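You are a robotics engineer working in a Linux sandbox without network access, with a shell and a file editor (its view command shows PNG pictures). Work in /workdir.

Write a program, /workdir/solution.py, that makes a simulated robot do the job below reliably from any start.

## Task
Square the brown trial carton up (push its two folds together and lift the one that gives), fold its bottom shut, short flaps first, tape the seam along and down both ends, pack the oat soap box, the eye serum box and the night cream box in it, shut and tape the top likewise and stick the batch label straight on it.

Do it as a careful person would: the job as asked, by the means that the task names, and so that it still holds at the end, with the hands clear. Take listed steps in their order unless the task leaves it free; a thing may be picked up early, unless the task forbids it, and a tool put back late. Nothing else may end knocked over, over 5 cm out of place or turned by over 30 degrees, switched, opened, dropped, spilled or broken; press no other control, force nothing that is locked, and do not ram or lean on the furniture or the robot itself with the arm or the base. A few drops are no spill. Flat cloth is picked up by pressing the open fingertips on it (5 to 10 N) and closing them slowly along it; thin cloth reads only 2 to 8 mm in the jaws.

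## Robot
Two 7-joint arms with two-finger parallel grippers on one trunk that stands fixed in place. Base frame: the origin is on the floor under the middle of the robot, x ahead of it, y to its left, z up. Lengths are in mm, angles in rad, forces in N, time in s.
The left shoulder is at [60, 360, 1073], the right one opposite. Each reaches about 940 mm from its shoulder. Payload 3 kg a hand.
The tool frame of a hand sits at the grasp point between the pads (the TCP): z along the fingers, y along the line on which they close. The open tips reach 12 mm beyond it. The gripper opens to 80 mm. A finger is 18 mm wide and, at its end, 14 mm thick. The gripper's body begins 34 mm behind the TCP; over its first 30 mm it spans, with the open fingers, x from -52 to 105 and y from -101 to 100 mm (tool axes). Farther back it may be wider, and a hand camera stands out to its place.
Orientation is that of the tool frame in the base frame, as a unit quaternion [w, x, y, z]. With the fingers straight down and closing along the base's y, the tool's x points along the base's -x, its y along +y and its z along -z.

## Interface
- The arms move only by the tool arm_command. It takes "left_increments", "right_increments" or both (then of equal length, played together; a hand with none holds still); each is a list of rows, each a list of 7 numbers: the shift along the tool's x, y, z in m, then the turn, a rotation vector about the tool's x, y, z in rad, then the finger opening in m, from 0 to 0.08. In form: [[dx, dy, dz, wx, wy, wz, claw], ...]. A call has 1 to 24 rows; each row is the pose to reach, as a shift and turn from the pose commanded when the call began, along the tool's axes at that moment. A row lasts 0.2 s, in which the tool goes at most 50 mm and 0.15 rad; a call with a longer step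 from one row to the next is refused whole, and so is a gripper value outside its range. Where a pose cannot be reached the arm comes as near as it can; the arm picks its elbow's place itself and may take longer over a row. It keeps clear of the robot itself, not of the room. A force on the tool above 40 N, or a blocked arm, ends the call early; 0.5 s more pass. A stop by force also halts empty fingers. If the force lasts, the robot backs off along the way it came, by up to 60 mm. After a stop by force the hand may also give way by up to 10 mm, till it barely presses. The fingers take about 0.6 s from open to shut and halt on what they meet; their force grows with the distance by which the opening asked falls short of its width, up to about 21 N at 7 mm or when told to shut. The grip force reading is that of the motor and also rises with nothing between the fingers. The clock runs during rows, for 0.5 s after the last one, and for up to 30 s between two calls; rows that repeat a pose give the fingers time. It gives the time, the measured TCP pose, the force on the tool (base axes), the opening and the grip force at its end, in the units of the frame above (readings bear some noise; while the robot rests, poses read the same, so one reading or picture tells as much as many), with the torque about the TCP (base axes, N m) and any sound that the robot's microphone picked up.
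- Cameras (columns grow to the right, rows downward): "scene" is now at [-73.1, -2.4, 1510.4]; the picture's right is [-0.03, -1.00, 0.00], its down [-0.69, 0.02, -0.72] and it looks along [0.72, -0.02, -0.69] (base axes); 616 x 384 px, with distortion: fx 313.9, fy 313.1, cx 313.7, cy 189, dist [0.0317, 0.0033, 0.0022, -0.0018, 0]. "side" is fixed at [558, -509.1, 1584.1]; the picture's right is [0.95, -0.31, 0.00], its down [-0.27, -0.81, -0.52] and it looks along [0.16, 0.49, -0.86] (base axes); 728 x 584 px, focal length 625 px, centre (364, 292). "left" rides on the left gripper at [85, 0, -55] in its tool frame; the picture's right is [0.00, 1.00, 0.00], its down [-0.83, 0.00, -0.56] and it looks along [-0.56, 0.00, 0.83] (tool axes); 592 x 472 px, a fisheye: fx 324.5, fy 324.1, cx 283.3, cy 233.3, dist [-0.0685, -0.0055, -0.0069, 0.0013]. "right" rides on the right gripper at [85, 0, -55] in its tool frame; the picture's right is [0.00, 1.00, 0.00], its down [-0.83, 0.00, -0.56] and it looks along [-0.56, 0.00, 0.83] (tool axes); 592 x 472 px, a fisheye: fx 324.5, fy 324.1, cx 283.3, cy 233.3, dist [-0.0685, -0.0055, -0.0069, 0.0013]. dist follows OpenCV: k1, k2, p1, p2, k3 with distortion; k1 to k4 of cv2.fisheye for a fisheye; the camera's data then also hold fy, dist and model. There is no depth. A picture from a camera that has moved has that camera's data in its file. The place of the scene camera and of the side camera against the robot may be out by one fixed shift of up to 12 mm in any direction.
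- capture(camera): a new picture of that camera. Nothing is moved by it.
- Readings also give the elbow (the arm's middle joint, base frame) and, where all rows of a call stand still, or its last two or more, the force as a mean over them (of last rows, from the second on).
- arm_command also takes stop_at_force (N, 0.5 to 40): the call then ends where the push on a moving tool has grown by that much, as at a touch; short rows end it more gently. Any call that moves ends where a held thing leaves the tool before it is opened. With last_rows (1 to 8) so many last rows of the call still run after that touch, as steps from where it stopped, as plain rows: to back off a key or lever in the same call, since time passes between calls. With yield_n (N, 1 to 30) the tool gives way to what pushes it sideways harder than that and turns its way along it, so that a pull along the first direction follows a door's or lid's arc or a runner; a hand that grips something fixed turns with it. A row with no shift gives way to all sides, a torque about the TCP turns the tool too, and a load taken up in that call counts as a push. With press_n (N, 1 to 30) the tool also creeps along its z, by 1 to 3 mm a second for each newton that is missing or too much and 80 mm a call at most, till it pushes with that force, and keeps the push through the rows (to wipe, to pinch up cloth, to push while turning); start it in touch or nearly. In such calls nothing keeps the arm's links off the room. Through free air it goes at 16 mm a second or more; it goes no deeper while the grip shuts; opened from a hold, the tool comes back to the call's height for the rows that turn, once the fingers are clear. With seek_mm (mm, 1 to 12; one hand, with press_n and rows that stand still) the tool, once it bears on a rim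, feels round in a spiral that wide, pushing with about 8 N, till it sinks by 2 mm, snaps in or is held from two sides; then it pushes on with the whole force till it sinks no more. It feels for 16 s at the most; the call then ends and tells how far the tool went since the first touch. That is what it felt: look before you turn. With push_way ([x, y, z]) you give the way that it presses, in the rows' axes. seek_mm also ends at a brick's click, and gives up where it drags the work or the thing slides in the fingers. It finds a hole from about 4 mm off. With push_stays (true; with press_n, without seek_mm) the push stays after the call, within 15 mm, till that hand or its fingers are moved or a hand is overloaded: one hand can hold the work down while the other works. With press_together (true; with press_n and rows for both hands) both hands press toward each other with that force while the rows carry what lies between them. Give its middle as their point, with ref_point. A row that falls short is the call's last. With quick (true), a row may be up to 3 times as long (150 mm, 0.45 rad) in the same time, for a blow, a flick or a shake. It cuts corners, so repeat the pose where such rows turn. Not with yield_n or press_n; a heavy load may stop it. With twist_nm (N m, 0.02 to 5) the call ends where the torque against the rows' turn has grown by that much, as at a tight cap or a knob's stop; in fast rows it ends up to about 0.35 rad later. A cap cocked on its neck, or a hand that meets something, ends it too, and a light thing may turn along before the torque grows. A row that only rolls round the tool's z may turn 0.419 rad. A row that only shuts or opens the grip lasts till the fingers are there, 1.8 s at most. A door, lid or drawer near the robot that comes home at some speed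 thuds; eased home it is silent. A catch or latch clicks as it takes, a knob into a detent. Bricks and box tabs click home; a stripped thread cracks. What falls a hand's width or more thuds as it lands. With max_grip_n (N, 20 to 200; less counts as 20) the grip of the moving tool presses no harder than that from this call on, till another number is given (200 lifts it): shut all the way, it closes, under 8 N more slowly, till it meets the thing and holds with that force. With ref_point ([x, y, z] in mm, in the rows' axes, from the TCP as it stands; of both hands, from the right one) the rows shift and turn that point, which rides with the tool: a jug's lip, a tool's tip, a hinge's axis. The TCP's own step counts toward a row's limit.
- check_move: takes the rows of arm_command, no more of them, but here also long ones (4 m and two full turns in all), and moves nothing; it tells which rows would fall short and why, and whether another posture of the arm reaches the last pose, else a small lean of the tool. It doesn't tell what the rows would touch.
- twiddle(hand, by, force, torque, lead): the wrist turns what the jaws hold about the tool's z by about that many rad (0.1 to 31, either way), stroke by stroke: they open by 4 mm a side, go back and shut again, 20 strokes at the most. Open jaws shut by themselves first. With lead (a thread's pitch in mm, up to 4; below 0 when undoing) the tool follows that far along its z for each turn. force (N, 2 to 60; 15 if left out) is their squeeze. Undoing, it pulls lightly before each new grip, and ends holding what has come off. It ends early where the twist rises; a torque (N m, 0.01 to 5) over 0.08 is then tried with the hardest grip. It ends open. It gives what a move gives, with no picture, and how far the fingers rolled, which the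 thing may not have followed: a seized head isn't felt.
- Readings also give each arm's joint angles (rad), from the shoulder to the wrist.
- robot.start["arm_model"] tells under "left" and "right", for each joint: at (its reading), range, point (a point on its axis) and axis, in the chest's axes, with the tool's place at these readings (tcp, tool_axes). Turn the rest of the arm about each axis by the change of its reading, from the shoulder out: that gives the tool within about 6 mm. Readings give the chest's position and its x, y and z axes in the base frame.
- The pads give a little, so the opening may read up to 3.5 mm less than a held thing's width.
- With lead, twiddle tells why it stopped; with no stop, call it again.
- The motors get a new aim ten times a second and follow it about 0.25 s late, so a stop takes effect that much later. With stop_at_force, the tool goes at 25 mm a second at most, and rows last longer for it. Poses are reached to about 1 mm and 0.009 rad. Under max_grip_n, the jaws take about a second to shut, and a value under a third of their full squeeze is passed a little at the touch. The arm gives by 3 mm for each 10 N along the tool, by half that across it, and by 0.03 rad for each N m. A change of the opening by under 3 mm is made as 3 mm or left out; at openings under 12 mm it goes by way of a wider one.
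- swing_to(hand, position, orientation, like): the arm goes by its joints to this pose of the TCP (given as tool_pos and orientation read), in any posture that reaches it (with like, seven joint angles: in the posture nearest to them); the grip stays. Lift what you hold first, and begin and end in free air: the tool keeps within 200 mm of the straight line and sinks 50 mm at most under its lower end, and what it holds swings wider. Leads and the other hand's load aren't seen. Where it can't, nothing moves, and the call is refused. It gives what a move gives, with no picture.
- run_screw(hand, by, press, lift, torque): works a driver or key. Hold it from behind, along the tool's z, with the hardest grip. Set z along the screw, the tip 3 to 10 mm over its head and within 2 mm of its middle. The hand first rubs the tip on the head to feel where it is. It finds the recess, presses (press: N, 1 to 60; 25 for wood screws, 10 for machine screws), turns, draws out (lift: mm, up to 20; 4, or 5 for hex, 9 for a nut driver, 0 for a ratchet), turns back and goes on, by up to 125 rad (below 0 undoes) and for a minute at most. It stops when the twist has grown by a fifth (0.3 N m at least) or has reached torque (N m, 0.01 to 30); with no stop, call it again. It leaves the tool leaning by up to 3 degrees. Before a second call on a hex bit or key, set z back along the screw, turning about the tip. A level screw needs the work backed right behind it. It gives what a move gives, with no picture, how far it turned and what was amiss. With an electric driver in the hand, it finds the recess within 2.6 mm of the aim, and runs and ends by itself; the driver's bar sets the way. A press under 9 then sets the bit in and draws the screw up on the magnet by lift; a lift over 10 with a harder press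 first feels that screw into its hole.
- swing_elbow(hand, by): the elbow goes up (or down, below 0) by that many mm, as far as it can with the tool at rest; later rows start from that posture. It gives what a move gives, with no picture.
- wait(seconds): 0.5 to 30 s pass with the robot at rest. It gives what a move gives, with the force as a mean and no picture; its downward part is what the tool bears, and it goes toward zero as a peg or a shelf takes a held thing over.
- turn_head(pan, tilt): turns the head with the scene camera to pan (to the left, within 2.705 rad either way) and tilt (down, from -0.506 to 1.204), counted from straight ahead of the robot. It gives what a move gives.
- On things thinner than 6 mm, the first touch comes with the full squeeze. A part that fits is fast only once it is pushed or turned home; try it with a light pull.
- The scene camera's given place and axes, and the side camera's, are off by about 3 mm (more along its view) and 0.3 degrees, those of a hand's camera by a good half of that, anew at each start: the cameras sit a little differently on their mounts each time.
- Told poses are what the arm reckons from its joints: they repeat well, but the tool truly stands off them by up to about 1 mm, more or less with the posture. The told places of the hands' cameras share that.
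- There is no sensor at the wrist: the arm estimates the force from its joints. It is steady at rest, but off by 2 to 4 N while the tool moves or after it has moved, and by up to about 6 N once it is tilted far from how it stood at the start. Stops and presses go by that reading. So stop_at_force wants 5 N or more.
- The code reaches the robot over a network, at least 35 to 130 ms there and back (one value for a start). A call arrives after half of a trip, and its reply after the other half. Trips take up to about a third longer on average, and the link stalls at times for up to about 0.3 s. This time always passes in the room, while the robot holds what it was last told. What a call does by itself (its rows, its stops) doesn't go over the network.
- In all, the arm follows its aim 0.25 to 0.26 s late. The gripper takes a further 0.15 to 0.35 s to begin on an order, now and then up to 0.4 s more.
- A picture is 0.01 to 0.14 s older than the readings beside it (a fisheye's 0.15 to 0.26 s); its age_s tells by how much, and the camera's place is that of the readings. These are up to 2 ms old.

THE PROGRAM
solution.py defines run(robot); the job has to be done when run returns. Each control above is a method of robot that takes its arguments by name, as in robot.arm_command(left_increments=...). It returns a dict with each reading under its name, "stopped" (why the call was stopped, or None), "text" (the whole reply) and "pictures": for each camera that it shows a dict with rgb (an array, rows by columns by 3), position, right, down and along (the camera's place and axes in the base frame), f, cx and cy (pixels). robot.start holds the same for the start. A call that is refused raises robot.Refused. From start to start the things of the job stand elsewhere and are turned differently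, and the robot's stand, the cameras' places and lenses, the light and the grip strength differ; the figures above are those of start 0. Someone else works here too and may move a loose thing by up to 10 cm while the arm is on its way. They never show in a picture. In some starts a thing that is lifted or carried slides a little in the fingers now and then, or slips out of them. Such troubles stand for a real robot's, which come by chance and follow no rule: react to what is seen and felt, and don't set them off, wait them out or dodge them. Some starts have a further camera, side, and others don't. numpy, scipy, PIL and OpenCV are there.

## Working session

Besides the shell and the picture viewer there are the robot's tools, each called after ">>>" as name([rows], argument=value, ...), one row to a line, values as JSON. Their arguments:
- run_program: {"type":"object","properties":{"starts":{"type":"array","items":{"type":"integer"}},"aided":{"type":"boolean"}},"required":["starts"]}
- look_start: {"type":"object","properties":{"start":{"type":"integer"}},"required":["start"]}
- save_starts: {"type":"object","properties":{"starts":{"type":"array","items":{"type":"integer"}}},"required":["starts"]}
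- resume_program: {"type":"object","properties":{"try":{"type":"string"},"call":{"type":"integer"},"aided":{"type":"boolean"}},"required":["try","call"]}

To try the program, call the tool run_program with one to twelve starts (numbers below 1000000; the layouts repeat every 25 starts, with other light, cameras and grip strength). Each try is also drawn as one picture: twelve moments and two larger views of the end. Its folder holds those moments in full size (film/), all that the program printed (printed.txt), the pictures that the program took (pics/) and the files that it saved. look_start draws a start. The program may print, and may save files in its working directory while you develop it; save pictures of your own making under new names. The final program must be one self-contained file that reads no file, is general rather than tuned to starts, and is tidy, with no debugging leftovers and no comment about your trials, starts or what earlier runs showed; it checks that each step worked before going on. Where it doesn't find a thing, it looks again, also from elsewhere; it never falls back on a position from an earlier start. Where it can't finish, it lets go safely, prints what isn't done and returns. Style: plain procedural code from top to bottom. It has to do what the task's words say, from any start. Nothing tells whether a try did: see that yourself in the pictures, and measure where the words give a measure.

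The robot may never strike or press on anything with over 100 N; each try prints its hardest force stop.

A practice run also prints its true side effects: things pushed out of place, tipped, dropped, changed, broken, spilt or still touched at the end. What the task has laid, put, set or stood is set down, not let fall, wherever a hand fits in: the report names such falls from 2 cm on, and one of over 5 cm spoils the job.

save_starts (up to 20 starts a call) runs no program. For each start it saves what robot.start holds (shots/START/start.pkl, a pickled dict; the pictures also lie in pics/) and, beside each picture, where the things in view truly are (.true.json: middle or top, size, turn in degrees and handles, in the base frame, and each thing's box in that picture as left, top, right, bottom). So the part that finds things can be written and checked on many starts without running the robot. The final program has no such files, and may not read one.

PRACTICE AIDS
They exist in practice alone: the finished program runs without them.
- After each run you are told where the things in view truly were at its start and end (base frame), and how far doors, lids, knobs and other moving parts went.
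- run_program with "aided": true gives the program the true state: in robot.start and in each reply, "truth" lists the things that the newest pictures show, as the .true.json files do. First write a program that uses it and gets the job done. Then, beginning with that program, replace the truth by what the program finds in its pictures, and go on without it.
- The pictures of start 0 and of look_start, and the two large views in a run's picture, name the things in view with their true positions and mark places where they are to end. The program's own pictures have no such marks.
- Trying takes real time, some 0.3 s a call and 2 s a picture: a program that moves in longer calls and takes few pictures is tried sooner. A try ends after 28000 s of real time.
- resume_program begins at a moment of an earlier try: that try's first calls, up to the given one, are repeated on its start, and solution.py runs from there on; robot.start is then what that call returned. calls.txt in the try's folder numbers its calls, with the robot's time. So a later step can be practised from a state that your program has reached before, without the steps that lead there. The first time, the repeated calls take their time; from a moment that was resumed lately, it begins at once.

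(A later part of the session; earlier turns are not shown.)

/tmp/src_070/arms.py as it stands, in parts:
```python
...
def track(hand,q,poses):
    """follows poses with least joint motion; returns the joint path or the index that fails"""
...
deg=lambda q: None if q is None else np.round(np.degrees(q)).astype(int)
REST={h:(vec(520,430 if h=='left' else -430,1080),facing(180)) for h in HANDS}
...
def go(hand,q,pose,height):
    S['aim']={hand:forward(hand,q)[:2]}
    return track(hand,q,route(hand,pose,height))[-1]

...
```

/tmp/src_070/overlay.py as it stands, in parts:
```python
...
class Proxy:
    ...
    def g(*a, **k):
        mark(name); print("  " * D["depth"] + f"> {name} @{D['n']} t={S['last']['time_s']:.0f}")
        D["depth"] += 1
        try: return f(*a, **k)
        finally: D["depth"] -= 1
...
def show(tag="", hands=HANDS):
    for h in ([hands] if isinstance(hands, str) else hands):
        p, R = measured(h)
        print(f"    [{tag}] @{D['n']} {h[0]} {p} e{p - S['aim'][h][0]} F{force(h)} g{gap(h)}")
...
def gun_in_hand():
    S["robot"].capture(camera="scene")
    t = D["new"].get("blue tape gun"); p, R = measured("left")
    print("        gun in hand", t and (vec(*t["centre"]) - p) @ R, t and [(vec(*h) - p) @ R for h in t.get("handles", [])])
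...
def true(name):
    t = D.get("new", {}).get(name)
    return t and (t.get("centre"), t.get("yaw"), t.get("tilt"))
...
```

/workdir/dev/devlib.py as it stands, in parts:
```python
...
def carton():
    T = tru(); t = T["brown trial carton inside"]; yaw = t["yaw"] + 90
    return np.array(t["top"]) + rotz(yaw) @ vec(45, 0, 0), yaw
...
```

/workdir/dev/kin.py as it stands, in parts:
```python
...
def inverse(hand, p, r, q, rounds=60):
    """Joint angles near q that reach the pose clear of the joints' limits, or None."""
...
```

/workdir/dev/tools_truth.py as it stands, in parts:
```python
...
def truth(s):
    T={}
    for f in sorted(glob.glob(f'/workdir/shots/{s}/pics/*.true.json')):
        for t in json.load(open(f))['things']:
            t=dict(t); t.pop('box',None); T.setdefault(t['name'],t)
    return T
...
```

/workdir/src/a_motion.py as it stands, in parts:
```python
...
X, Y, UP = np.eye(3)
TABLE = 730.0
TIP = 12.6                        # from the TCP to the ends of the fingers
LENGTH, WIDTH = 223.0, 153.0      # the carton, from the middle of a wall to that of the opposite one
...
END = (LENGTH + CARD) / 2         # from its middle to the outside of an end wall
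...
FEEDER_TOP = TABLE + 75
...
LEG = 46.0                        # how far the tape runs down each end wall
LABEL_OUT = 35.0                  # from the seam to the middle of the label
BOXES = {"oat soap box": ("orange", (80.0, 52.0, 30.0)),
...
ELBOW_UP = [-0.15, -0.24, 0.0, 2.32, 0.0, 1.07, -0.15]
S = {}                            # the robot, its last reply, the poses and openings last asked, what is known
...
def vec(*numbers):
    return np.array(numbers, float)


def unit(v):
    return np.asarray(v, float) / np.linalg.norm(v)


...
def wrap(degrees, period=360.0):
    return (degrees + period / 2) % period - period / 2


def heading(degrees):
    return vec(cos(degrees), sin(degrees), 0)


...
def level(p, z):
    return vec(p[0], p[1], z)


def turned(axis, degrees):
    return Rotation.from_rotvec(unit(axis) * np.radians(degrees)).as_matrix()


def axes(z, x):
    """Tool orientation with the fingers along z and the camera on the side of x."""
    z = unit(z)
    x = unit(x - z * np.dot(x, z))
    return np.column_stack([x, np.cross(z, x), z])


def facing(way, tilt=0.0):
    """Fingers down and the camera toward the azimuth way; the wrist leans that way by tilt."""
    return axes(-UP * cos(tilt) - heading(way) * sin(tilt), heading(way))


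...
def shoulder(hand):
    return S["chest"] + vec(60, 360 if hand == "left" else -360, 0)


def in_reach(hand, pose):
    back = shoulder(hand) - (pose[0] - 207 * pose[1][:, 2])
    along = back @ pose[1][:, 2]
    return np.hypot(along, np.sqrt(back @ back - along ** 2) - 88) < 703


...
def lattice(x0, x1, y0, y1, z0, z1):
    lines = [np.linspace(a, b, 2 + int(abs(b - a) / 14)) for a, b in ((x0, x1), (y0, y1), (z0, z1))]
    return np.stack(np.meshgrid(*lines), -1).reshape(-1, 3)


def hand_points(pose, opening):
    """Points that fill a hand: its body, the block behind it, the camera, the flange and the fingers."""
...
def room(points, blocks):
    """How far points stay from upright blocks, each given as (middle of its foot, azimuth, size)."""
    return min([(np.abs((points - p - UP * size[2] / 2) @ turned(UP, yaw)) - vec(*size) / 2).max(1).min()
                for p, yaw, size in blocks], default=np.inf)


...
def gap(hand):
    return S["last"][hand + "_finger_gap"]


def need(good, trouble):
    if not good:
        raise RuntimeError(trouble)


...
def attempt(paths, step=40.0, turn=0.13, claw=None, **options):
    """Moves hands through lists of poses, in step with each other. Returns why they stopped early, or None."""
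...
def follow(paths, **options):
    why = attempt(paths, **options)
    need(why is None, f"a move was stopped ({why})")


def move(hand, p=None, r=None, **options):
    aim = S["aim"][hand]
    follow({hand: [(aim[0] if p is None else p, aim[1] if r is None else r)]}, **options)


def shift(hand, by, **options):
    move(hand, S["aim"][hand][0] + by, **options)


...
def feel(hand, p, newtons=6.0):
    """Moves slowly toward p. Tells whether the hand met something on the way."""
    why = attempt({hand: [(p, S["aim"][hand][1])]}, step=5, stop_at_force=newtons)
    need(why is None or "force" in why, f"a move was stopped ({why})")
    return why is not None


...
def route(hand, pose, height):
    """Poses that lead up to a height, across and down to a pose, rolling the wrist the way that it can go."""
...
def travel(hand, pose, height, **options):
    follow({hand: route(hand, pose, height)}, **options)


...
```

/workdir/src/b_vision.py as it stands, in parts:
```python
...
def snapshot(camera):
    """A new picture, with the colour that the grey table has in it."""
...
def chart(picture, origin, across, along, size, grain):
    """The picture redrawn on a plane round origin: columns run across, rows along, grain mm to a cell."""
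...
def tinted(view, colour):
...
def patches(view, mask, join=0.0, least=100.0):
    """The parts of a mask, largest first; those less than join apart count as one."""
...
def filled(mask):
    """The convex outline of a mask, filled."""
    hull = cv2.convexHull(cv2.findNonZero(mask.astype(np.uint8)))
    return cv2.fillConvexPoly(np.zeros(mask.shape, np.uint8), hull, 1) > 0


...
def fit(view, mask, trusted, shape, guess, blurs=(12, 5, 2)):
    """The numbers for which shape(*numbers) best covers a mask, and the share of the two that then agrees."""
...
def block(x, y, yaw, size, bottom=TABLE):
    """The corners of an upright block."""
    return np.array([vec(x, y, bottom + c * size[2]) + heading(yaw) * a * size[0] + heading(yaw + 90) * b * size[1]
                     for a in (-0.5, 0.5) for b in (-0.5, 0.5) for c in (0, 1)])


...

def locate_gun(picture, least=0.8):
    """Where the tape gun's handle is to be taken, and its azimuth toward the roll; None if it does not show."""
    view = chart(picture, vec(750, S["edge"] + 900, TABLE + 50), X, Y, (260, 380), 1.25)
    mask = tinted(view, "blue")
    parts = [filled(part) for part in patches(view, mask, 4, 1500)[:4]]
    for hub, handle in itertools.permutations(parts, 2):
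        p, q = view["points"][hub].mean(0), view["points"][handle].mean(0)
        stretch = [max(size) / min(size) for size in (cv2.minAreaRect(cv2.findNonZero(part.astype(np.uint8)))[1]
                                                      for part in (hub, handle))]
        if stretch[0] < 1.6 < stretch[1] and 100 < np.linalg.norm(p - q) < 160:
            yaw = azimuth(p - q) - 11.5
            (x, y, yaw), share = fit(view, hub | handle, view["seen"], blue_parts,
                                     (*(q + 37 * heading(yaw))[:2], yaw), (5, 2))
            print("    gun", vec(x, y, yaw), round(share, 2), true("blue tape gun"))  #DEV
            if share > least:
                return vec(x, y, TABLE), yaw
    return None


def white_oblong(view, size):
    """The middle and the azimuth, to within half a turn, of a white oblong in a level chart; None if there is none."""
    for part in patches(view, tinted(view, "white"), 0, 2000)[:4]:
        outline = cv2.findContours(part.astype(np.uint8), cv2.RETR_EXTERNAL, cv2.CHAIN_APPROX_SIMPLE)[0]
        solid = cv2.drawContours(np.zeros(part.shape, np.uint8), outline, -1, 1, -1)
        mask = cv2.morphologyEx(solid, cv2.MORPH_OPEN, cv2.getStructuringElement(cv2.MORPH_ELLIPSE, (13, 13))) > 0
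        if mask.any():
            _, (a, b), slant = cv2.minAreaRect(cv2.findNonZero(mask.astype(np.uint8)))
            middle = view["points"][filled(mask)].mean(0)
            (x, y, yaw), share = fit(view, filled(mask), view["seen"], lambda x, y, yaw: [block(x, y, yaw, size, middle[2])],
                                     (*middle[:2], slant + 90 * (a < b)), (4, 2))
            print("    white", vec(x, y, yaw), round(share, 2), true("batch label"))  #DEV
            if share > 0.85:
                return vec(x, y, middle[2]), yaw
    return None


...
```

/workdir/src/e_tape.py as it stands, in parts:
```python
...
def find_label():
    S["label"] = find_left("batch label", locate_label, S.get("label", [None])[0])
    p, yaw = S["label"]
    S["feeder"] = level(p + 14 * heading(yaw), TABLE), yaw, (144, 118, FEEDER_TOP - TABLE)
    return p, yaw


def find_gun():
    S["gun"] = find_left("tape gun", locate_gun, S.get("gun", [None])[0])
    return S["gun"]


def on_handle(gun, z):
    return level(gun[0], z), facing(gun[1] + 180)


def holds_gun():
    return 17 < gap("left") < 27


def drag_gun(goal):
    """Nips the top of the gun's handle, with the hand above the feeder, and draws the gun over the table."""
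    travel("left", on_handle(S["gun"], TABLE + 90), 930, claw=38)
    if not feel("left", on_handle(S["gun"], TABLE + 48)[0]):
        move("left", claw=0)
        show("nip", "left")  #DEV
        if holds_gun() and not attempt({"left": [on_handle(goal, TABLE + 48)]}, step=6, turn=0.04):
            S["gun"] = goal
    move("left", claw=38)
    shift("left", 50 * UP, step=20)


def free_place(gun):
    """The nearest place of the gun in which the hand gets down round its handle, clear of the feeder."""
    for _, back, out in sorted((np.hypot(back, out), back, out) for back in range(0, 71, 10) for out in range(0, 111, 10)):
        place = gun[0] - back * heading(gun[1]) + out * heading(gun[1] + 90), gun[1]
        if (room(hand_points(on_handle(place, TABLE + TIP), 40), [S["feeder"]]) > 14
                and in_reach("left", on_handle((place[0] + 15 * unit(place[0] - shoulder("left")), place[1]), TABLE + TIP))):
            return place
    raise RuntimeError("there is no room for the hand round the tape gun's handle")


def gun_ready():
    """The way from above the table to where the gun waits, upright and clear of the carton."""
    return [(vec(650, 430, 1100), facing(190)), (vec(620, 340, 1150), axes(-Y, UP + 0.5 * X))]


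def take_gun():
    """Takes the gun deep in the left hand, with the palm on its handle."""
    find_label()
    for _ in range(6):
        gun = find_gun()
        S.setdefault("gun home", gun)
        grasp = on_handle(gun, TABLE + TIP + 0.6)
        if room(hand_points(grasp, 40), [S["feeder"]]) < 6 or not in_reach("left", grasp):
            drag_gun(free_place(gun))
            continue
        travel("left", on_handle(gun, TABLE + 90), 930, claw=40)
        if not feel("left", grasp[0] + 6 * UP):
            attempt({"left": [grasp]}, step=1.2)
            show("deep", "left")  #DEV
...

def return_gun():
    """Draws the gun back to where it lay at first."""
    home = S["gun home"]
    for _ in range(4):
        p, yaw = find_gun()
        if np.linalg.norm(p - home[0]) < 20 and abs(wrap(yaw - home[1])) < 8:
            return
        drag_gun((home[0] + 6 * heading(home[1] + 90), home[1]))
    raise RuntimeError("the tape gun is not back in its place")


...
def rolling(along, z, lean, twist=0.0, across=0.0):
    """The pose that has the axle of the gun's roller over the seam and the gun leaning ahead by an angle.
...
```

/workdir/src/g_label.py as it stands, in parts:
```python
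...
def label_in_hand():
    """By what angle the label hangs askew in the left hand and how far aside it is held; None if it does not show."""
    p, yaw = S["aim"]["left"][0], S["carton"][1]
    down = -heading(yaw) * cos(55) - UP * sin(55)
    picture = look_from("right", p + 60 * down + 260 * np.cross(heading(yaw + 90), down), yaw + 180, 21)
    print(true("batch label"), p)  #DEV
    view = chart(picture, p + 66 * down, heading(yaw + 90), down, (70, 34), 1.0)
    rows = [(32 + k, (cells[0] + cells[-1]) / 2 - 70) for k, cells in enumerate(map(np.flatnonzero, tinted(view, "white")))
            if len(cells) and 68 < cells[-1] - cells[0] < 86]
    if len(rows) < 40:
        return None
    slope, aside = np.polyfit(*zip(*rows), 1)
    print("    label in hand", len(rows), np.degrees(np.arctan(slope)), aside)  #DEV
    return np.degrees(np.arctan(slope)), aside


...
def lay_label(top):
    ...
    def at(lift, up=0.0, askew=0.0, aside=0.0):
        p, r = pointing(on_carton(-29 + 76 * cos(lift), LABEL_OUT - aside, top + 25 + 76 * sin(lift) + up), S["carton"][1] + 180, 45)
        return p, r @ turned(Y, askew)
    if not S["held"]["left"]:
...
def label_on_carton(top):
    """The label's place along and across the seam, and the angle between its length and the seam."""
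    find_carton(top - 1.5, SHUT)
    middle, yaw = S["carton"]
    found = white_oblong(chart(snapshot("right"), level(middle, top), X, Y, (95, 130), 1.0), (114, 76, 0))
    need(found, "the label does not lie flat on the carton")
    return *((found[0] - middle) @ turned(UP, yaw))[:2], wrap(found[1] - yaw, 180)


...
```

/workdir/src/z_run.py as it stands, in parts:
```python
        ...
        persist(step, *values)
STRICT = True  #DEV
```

View /tmp/a.png

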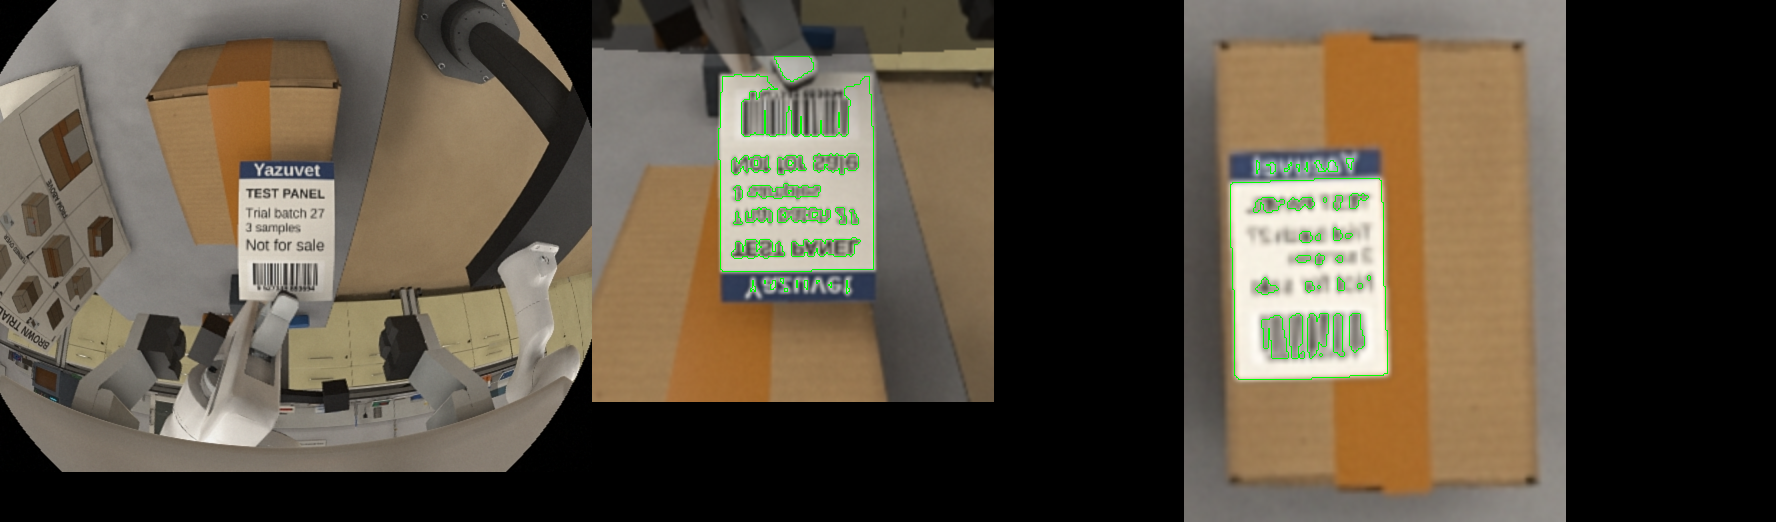

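```bash
cd /workdir/src; cat > ed.py <<'E'
def sub(f,*pairs):
    s=open(f).read()
    for a,b in pairs:
        assert s.count(a)==1,(f,a,s.count(a))
        s=s.replace(a,b)
    open(f,'w').write(s)
def between(f,a,b,new):
    s=open(f).read(); i=s.index(a); j=s.index(b,i) if b else len(s)
    open(f,'w').write(s[:i]+new+s[j:])
E
python3 - <<'E'
from ed import *
sub('g_label.py',('r @ turned(Y, askew)','r @ turned(Y, -askew)'),('p + 66 * down, heading','p + 58 * down, heading'),('(32 + k,','(24 + k,'),
 ('''    found = white_oblong(chart(snapshot("right"), level(middle, top), X, Y, (95, 130), 1.0), (114, 76, 0))
    need(found, "the label does not lie flat on the carton")
    return *((found[0] - middle) @ turned(UP, yaw))[:2], wrap(found[1] - yaw, 180)''',
 '''    found = label_in(chart(snapshot("right"), level(middle, top), X, Y, (95, 130), 1.0), yaw + 180)
    need(found, "the label does not lie flat on the carton")
    return *((found[0] - middle) @ turned(UP, yaw))[:2], wrap(found[1] - yaw, 180)'''))
sub('a_motion.py',('LABEL_OUT = 35.0 ','LABEL_OUT = 33.0 '))
between('b_vision.py','def white_oblong(',None,'''def label_in(view, way):
    """The middle of the label in a level chart and the azimuth of its blue end, which is roughly way; or None."""
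    for part in patches(view, tinted(view, "white"), 0, 2000)[:4]:
        outline = cv2.findContours(part.astype(np.uint8), cv2.RETR_EXTERNAL, cv2.CHAIN_APPROX_SIMPLE)[0]
        solid = cv2.drawContours(np.zeros(part.shape, np.uint8), outline, -1, 1, -1)
        mask = cv2.morphologyEx(solid, cv2.MORPH_OPEN, cv2.getStructuringElement(cv2.MORPH_ELLIPSE, (13, 13))) > 0
        if mask.any():
            _, (a, b), slant = cv2.minAreaRect(cv2.findNonZero(mask.astype(np.uint8)))
            *middle, z = view["points"][filled(mask)].mean(0)
            (x, y, yaw), share = fit(view, filled(mask), view["seen"], lambda x, y, yaw: [block(x, y, yaw, (100, 76, 0), z)],
                                     (*middle, way + wrap(slant + 90 * (a < b) - way, 180)), (4, 2))
            print("    white", vec(x, y, yaw), round(share, 2), true("batch label"))  #DEV
            if share > 0.85:
                return vec(x, y, z) + 7 * heading(yaw), yaw
    return None


def locate_label(picture):
    """The middle of the label on its feeder and the azimuth from its free end inward; None if it does not show."""
    return label_in(chart(picture, vec(700, S["edge"] + 870, FEEDER_TOP), X, Y, (220, 220), 1.0), 0.0)
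''')
sub('b_vision.py',('def locate_gun(picture, least=0.8):','def locate_gun(picture):'),('if share > least:','if share > 0.6:'))
between('e_tape.py','def drag_gun(','def return_gun(','''def drag_gun(goal):
    """Nips the top of the gun's handle, with the hand above the feeder, and draws the gun over the table."""
    travel("left", on_handle(S["gun"], TABLE + 130), 930, claw=44)
    feel("left", on_handle(S["gun"], TABLE + 48)[0])
    attempt({"left": [S["aim"]["left"]]}, claw=0)
    show("nip", "left")  #DEV
    if 15 < gap("left") < 38 and not attempt({"left": [on_handle(goal, S["aim"]["left"][0][2])]}, step=6, turn=0.04):
        S["gun"] = goal
    move("left", claw=44)
    shift("left", 50 * UP, step=20)


def gun_room(gun):
    """The room that the gun, and the hand deep on its handle, have to the feeder and the carton."""
    p, r = on_handle(gun, TABLE + TIP)
    points = np.vstack([hand_points((p, r), 40), p + lattice(-203, -30, -45, 80, -30, 10) @ r.T])
    return room(points, [S["feeder"], (*S["carton"], (LENGTH, WIDTH, 230))])


def free_place(gun):
    """The nearest place of the gun in which the hand gets down round its handle."""
    for _, x, y in sorted((np.hypot(x, y), x, y) for x in range(-150, 151, 10) for y in range(-150, 151, 10)):
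        place = gun[0] + vec(x, y, 0), gun[1]
        further = place[0] + 15 * unit(place[0] - shoulder("left")), gun[1]
        if place[0][0] > S["front"] + 60 and in_reach("left", on_handle(further, TABLE + TIP)) and gun_room(place) > 14:
            return place
    raise RuntimeError("there is no room for the hand round the tape gun's handle")


def gun_ready():
    """The way from above the table to where the gun waits, upright and clear of the carton."""
    return [(vec(690, 460, 1050), facing(190)), (vec(690, 340, 1110), axes(-Y, UP + 0.5 * X))]


def take_gun():
    """Takes the gun deep in the left hand, with the palm on its handle."""
    find_label()
    for _ in range(6):
        gun = find_gun()
        S.setdefault("gun home", gun)
        grasp = on_handle(gun, TABLE + TIP + 0.6)
        if gun_room(gun) < 6 or not in_reach("left", grasp):
            drag_gun(free_place(gun))
            continue
        travel("left", on_handle(gun, TABLE + 90), 930, claw=40)
        if not feel("left", grasp[0] + 6 * UP):
            attempt({"left": [grasp]}, step=1.2)
            show("deep", "left")  #DEV
            for claw in (28, 19, 0):
                attempt({"left": [S["aim"]["left"]]}, claw=claw)
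            if holds_gun() and not attempt({"left": [on_handle(gun, TABLE + 40)]}, step=6) and holds_gun():
                show("gun up", "left"); gun_in_hand()  #DEV
                S["held"]["left"] = "gun"
                follow({"left": [on_handle(gun, 900)]}, step=12)
                if DROP: return  #DEV
                return follow({"left": route("left", gun_ready()[0], 1000) + gun_ready()[1:]}, step=30, turn=0.1)
        move("left", claw=40)
        move("left", *on_handle(gun, TABLE + 100), step=20)
    raise RuntimeError("the tape gun could not be picked up")


def lay_gun_down():
    """Lays the gun down near where it was at first, but with room for the hand."""
    gun = S["gun"] = free_place(S["gun home"])
    follow({"left": [*gun_ready()[::-1], on_handle(gun, 900), on_handle(gun, TABLE + 100)]}, step=30, turn=0.1)
    follow({"left": [on_handle(gun, TABLE + 35)]}, step=12)
    attempt({"left": [on_handle(gun, TABLE + TIP + 1.5)]}, step=2)
    move("left", claw=40)
    S["held"]["left"] = None
    shift("left", 90 * UP, step=20)


''')
sub('z_run.py',('STRICT = True  #DEV','STRICT = True; DROP = False  #DEV'))
E
cat > /tmp/v.py <<'E'
exec(open('/workdir/src/arms.py').read())
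UPQ=inverse('left',*REST['left'],ELBOW_UP)
for s in range(25):
    T=truth(s); p=vec(*T['batch label']['centre']); yaw=T['batch label']['yaw']+90
    dy=round((p[1]-315)/50)*50; front=600 if s in (3,6,9,12,13,14,22) else 550
    S.update(front=front-9,feeder=(level(p+14*heading(yaw),TABLE),yaw,(144,118,75)),carton=(vec(655 if front==550 else 691,55,730),38.))
    home=vec(717+front-550,443+dy,730),10.
    t=time.time(); g=free_place(home); t=time.time()-t
    q=go('left',UPQ,on_handle(g,743),930); S['aim']={'left':on_handle(g,900)}
    Q=track('left',q,[on_handle(g,900)]+route('left',gun_ready()[0],1000)+gun_ready()[1:]+[rolling(40,1019,45,across=120),rolling(25,920,45),rolling(END+13,863,54,10)])
    print(s,round(gun_room(home)),(g[0]-home[0])[:2],f'{t:.1f}',*[deg(x) for x in Q[-4::3]])
E
python3 /tmp/v.py
```

```text
0 -28 [ 0. 50.] 0.0 [-23  29   5  95  77 103  81] [ -7  46  14  82 111  53 107]
1 -17 [30. 20.] 0.0 [-22  29   4  95  78 104  81] [ -6  46  12  82 112  54 107]
2 -28 [ 0. 50.] 0.0 [-23  29   5  95  77 103  81] [ -7  46  14  82 111  53 107]
3 -20 [ 0. 40.] 0.0 [-22  29   5  95  78 104  81] [ -4  53  12  70 108  52 113]
4 -23 [ 0. 40.] 0.0 [-21  29   3  95  78 104  81] [ -5  46  11  82 112  54 107]
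5 -20 [ 0. 40.] 0.0 [-23  29   6  95  77 103  81] [ -7  46  14  82 111  53 107]
6 -14 [ 0. 30.] 0.0 [-22  29   5  95  78 104  81] [ -4  53  12  70 108  52 113]
7 -22 [ 0. 40.] 0.0 [-21  29   3  95  78 104  81] [ -6  46  12  82 112  54 107]
8 -28 [ 0. 50.] 0.0 [-22  29   5  95  78 104  81] [ -6  46  13  82 112  54 107]
9 -19 [20. 30.] 0.0 [-23  29   6  95  77 103  81] [ -5  53  12  70 108  52 113]
10 -28 [ 0. 50.] 0.0 [-21  29   3  95  78 104  81] [ -6  46  12  82 112  54 107]
11 -28 [ 0. 50.] 0.0 [-21  29   3  95  78 104  81] [ -5  46  11  82 113  54 107]
12 -26 [ 0. 40.] 0.0 [-21  29   3  95  78 104  81] [ -3  53  10  70 109  53 113]
13 -24 [-20.  40.] 0.0 [-21  29   3  95  78 104  81] [ -3  53  10  70 109  53 113]
14 -27 [ 0. 50.] 0.0 [-23  29   5  95  77 103  81] [ -5  53  12  70 108  52 113]
15 -28 [ 0. 50.] 0.0 [-23  29   5  95  77 103  81] [ -7  46  14  82 111  53 107]
16 -28 [ 0. 50.] 0.0 [-22  29   5  95  78 104  81] [ -6  46  13  82 112  54 107]
17 -21 [ 0. 40.] 0.0 [-22  29   4  95  78 104  81] [ -6  46  12  82 112  54 107]
18 -28 [ 0. 50.] 0.0 [-21  29   3  95  78 104  81] [ -6  46  12  82 112  54 107]
19 -20 [ 0. 40.] 0.0 [-21  29   3  95  78 104  81] [ -5  46  11  82 112  54 107]
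20 -22 [40. 10.] 0.0 [-21  29   3  95  78 104  81] [ -6  46  12  82 112  54 107]
21 -28 [ 0. 50.] 0.0 [-23  29   5  95  77 103  81] [ -7  46  14  82 111  53 107]
22 -17 [-20.  30.] 0.0 [-22  29   5  95  78 104  81] [ -4  53  12  70 108  52 113]
23 -11 [30.  0.] 0.0 [-23  29   5  95  77 103  81] [ -7  46  14  82 111  54 107]
24 -13 [ 0. 30.] 0.0 [-22  29   4  95  78 104  81] [ -6  46  13  82 112  54 107]
```

```bash
cd /workdir/src; ./mk.py dev '
def drop(poses):
    global DROP
    DROP=True; take_gun(); DROP=False
    if poses: follow({"left":poses(S["gun"])},step=30,turn=0.1)
    print("DROP at",S["aim"]["left"][0]); attempt({"left":[S["aim"]["left"]]},claw=40); S["held"]["left"]=None
    pause(1); rest("left"); snapshot("scene"); print("   lies",true("blue tape gun"))
go_on(16,18)
a,c,_=label_on_carton(835.5)
travel("right", by_tip(on_carton(a,c,865),facing(270)),930,claw=30); dab(a,c,835.5); shift("right",-2*UP); show("press","right"); shift("right",vec(0,-25,0),step=3); show("drag","right"); shift("right",40*UP)
print(label_on_carton(835.5)); rest("right")
drop(None)
drop(lambda g:[on_handle(g,1000)])
drop(lambda g:[on_handle(g,1000),(vec(700,590,1000),facing(190))])
drop(lambda g:[on_handle(g,1000),(vec(700,520,1020),facing(190))])
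drop(lambda g:[on_handle(g,1000),gun_ready()[0]])
take_gun(); lay_gun_down()
' 069 s20
```

```text
resume 069_start7 call 547
```

>>> resume_program(try="069_start7", call=547, aided=true)

```text
start 7: the program ran to its end; ended at 1333 s after 59 calls; force stops 0; side effects: none; picture: runs/072_start7/film.png
truly, at the start (base frame, mm): brown trial carton middle [714.0, 208.0, 732.0], turned -89.0 degrees; oat soap box middle [626.0, -235.0, 745.0], turned -31.0 degrees; brown trial carton inside top [669.0, 207.0, 808.0], turned -89.0 degrees; eye serum box middle [840.0, -171.0, 747.0], turned -99.0 degrees; night cream box middle [629.0, -118.0, 750.0], turned -146.0 degrees; batch label middle [713.0, 453.0, 805.0], turned -94.0 degrees; brown trial carton left bottom flap middle [628.0, 241.0, 738.0], turned to 0.0 degrees (shut 90.0, open 0.0); brown trial carton front bottom flap middle [625.0, 206.0, 732.0], turned to 0.0 degrees (shut 90.0, open 0.0); brown trial carton left wall middle [713.0, 243.0, 738.0], turned to 2.0 degrees (shut 90.0, open 0.0); label feeder middle [739.0, 451.0, 767.0], turned -94.0 degrees; brown trial carton back bottom flap middle [628.0, 56.0, 741.0], turned to 0.0 degrees (shut 90.0, open 0.0); brown trial carton left top flap middle [798.0, 245.0, 738.0], turned to 0.0 degrees (shut 90.0, open 0.0); brown trial carton front top flap middle [803.0, 210.0, 732.0], turned to 0.0 degrees (shut 90.0, open 0.0); brown trial carton back wall middle [717.0, 59.0, 741.0], turned to 178.0 degrees (shut 90.0, open 0.0)
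truly, at the end (base frame, mm): brown trial carton middle [802.0, 32.0, 782.0], turned -113.0 degrees; brown trial carton inside top [731.0, 62.0, 738.0], turned -113.0 degrees; batch label middle [702.0, 72.0, 835.0], turned 158.0 degrees; brown trial carton back top flap middle [694.0, 72.0, 833.0], turned to 90.2 degrees (shut 90.0, open 0.0); brown trial carton left top flap middle [760.0, 127.0, 829.0], turned to 89.9 degrees (shut 90.0, open 0.0); brown trial carton front top flap middle [767.0, 47.0, 833.0], turned to 90.2 degrees (shut 90.0, open 0.0); brown trial carton back wall middle [658.0, 87.0, 782.0], turned to 91.9 degrees (shut 90.0, open 0.0); brown trial carton left wall middle [773.0, 163.0, 782.0], turned to 88.1 degrees (shut 90.0, open 0.0); brown trial carton right top flap middle [701.0, -8.0, 829.0], turned to 89.9 degrees (shut 90.0, open 0.0); brown trial carton right wall middle [687.0, -44.0, 782.0], turned to 88.1 degrees (shut 90.0, open 0.0); carton leaflet middle [1048.0, 60.0, 863.0], turned -101.0 degrees; label feeder middle [739.0, 451.0, 767.0], turned -94.0 degrees
truly, parts that move: brown trial carton left bottom flap turns from 90 (shut) to 0 (open) degrees: 0 at the start, 0 to 0 on the way, 0 at the end; brown trial carton front bottom flap turns from 90 (shut) to 0 (open) degrees: 0 at the start, 0 to 0 on the way, 0 at the end; brown trial carton left wall turns from 90 (shut) to 0 (open) degrees: 2 at the start, 2 to 88.1 on the way, 88.1 at the end; brown trial carton back bottom flap turns from 90 (shut) to 0 (open) degrees: 0 at the start, 0 to 0 on the way, 0 at the end; brown trial carton left top flap turns from 90 (shut) to 0 (open) degrees: 0 at the start, 0 to 90 on the way, 89.9 at the end; brown trial carton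 front top flap turns from 90 (shut) to 0 (open) degrees: 0 at the start, 0 to 90.3 on the way, 90.2 at the end; brown trial carton back wall turns from 90 (shut) to 0 (open) degrees: 178 at the start, 91.9 to 178 on the way, 91.9 at the end; brown trial carton back top flap turns from 90 (shut) to 0 (open) degrees: 90.2 at the start, 90.2 to 90.2 on the way, 90.2 at the end

END @606 t=1332.9 real=151
```

```bash
cd /workdir; ./lg | cut -c1-220 | grep -v "white\|fit \[\|T  @"; ls runs/072*/pics/*.png | sed 's#.*/##' | tr '\n' ' '
```

```text
STEP 16 lay the label on @547 t=1219
    [shut] @561 l [661.7 458.6 824.6] e[ 3.1 -0.9  8.6] F[ 4.  -0.2 17.7] g0.7
([672.0, -18.0, 904.0], 179.0, 55) [674.3  17.7 951.2]
    label in hand 69 -0.07536159565167429 3.5835342832785284
    [laid] @578 l [679.2  48.1 862.9] e[0.8 0.2 2.4] F[-0.8  4.   9.4] g0.4
STEP 17 press the label down @587 t=1307
   !! 606 ['right hand out of reach, approached as far as the arm can: row 2 (row 2: the arm is stretched; short by 5.0 mm and 0.0 rad)']
    TROUBLE press_label a move was stopped (out of reach)
DEV EXC 606     ~~~~~~^^^^^^^^^^^^^^^^^^^^^^^^^^^^^^^^^^^^^^^^^^^^^^^^^^^^^^^^^^^^^^^^^^^^^^^^^^^^^^^
  File "solution.py", line 224, in follow
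    need(why is None, f"a move was stopped ({why})")
    ~~~~^^^^^^^^^^^^^^^^^^^^^^^^^^^^^^^^^^^^^^^^^^^^
  File "solution.py", line 169, in need
    raise RuntimeError(trouble)
RuntimeError: a move was stopped (out of reach)

END @606 t=1332.9 real=151
609_right.png 612_left.png 616_left.png 628_right.png 637_right.png 653_right.png 655_right.png 
```

```bash
cd /workdir; ./lg | cut -c1-220 | head -20; sed -n '30,62p' runs/072_start7/joints.txt | cut -c1-190
```

```text
STEP 16 lay the label on @547 t=1219
    white [706.3 454.3  -4.4] 0.96 ([713.0, 453.0, 805.0], -94.0, 0)
    white [704.5 455.9  -4.5] 0.96 ([713.0, 453.0, 805.0], -94.0, 0)
    [shut] @561 l [661.7 458.6 824.6] e[ 3.1 -0.9  8.6] F[ 4.  -0.2 17.7] g0.7
    fit [706.9   0.4  89. ] 0.975
    T  @566 bt=90 bw=92 ft=90 lt=90 lw=88 rt=90 
([672.0, -18.0, 904.0], 179.0, 55) [674.3  17.7 951.2]
    label in hand 69 -0.07536159565167429 3.5835342832785284
    [laid] @578 l [679.2  48.1 862.9] e[0.8 0.2 2.4] F[-0.8  4.   9.4] g0.4
STEP 17 press the label down @587 t=1307
    fit [729.7  59.9  67.8] 0.973
    T  @590 bt=90 bw=92 ft=90 lt=90 rt=90 rw=88 | inside [731.0, 61.0, 738.0] y-113 tNone
    white [704.3  78.9 248. ] 0.98 ([702.0, 71.0, 835.0], 158.0, 0)
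   !! 606 ['right hand out of reach, approached as far as the arm can: row 2 (row 2: the arm is stretched; short by 5.0 mm and 0.0 rad)']
    TROUBLE press_label a move was stopped (out of reach)
DEV EXC 606     ~~~~~~^^^^^^^^^^^^^^^^^^^^^^^^^^^^^^^^^^^^^^^^^^^^^^^^^^^^^^^^^^^^^^^^^^^^^^^^^^^^^^^
  File "solution.py", line 224, in follow
    need(why is None, f"a move was stopped ({why})")
    ~~~~^^^^^^^^^^^^^^^^^^^^^^^^^^^^^^^^^^^^^^^^^^^^
  File "solution.py", line 169, in need
581 arm_command [679.2  47.9 862.9] [ 10  54   8  71  41  81 -14] [ 358  297 1190] | [672.9 -42.3 850.1] [ 10  39  16 102  25  33 -87] [ 311 -291 1270]
582 arm_command [679.1  48.  862.9] [ 10  54   8  72  41  81 -14] [ 358  297 1190] | [672.9 -42.1 850.1] [ 10  39  16 102  25  33 -87] [ 311 -291 1270]
583 arm_command [695.6  69.6 884.6] [  8  55   7  67  40  85 -12] [ 361  307 1187] | [672.9 -42.2 850.1] [ 10  39  16 102  25  33 -87] [ 311 -291 1270]
584 arm_command [744.1 132.  946.5] [  3  63   7  44  37 101  -7] [ 378  332 1143] | [673.  -42.  850.2] [ 10  39  16 102  25  33 -87] [ 311 -291 1270]
585 arm_command [744.1 131.5 946.2] [  3  63   7  44  37 101  -7] [ 378  332 1142] | [673.3 -42.9 909.4] [ 10  32  16 102  24  39 -84] [ 289 -297 1297]
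586 arm_command [ 520.   430.6 1079.2] [ -2 -14  -6 133  -1  61  -8] [  60  369 1399] | [673.  -42.4 909.9] [ 10  32  16 102  24  39 -84] [ 289 -297 1297]
587 swing_to [ 520.5  430.  1079.5] [ -8 -14   0 133   0  61  -9] [  62  361 1400] | [672.9 -42.4 910. ] [ 10  32  16 102  24  39 -84] [ 289 -297 1297]
588 arm_command [ 520.5  430.1 1079.7] [ -8 -14   0 133   0  61  -9] [  62  361 1400] | [ 647.5    0.4 1218.8] [  16   14   22   85  -19   66 -139] [ 197 -290 1361]
589 wait [ 520.6  430.  1079.6] [ -8 -14   0 133   0  61  -9] [  62  361 1400] | [ 647.5    0.3 1218.6] [  16   14   22   85  -19   66 -138] [ 197 -290 1361]
591 wait [ 520.6  430.  1079.6] [ -8 -14   0 133   0  61  -9] [  62  361 1400] | [ 647.5    0.3 1218.6] [  16   14   22   85  -19   66 -138] [ 197 -290 1361]
593 arm_command [ 520.4  430.1 1079.7] [ -8 -14   0 133   0  61  -9] [  62  361 1400] | [684.6  29.8 877.7] [ 28  46   6  78  -5  56 -33] [ 308 -220 1233]
594 arm_command [ 520.3  430.  1079.7] [ -8 -14   0 133   0  61  -9] [  62  361 1400] | [684.3  29.8 860.6] [ 28  48   6  78  -5  54 -33] [ 312 -218 1225]
595 arm_command [ 520.5  430.1 1079.6] [ -8 -14   0 133   0  61  -9] [  62  361 1400] | [684.2  29.3 847.6] [ 28  49   6  78  -6  53 -33] [ 315 -217 1219]
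596 arm_command [ 520.7  430.1 1079.6] [ -8 -14   0 133   0  61  -9] [  62  361 1400] | [684.3  29.3 859. ] [ 28  48   6  78  -5  54 -33] [ 312 -219 1225]
597 arm_command [ 520.5  430.  1079.7] [ -8 -14   0 133   0  61  -9] [  62  361 1400] | [692.5  51.  859.8] [ 29  52   6  71  -6  58 -32] [ 317 -208 1204]
598 arm_command [ 520.5  430.1 1079.6] [ -8 -14   0 133   0  61  -9] [  62  361 1400] | [693.2  51.  847.7] [ 29  53   6  71  -6  57 -32] [ 320 -206 1198]
599 arm_command [ 520.6  430.1 1079.6] [ -8 -14   0 133   0  61  -9] [  62  361 1400] | [692.8  51.1 859.3] [ 29  52   6  71  -6  57 -32] [ 318 -208 1204]
600 arm_command [ 520.5  430.  1079.7] [ -8 -14   0 133   0  61  -9] [  62  361 1400] | [701.4  72.2 859.8] [ 30  57   6  62  -6  62 -31] [ 322 -196 1178]
601 arm_command [ 520.5  430.1 1079.6] [ -8 -14   0 133   0  61  -9] [  62  361 1400] | [701.4  72.1 847.6] [ 30  58   6  62  -6  61 -31] [ 324 -196 1172]
602 arm_command [ 520.6  430.1 1079.6] [ -8 -14   0 133   0  61  -9] [  62  361 1400] | [701.4  71.8 859. ] [ 30  57   6  62  -6  61 -31] [ 323 -197 1178]
603 arm_command [ 520.4  430.1 1079.7] [ -8 -14   0 133   0  61  -9] [  62  361 1400] | [710.1  93.9 859.8] [ 32  63   6  50  -6  67 -31] [ 326 -184 1141]
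604 arm_command [ 520.5  430.1 1079.6] [ -8 -14   0 133   0  61  -9] [  62  361 1400] | [710.5  93.5 847.4] [ 32  65   6  49  -6  66 -31] [ 328 -183 1134]
605 arm_command [ 520.5  430.1 1079.7] [ -8 -14   0 133   0  61  -9] [  62  361 1400] | [710.2  93.5 858.9] [ 32  63   6  50  -6  67 -31] [ 327 -184 1141]
606 arm_command [ 520.5  430.  1079.7] [ -8 -14   0 133   0  61  -9] [  62  361 1400] | [716.5 110.4 860. ] [ 34  76   6  27  -6  77 -31] [ 326 -170 1070]
```

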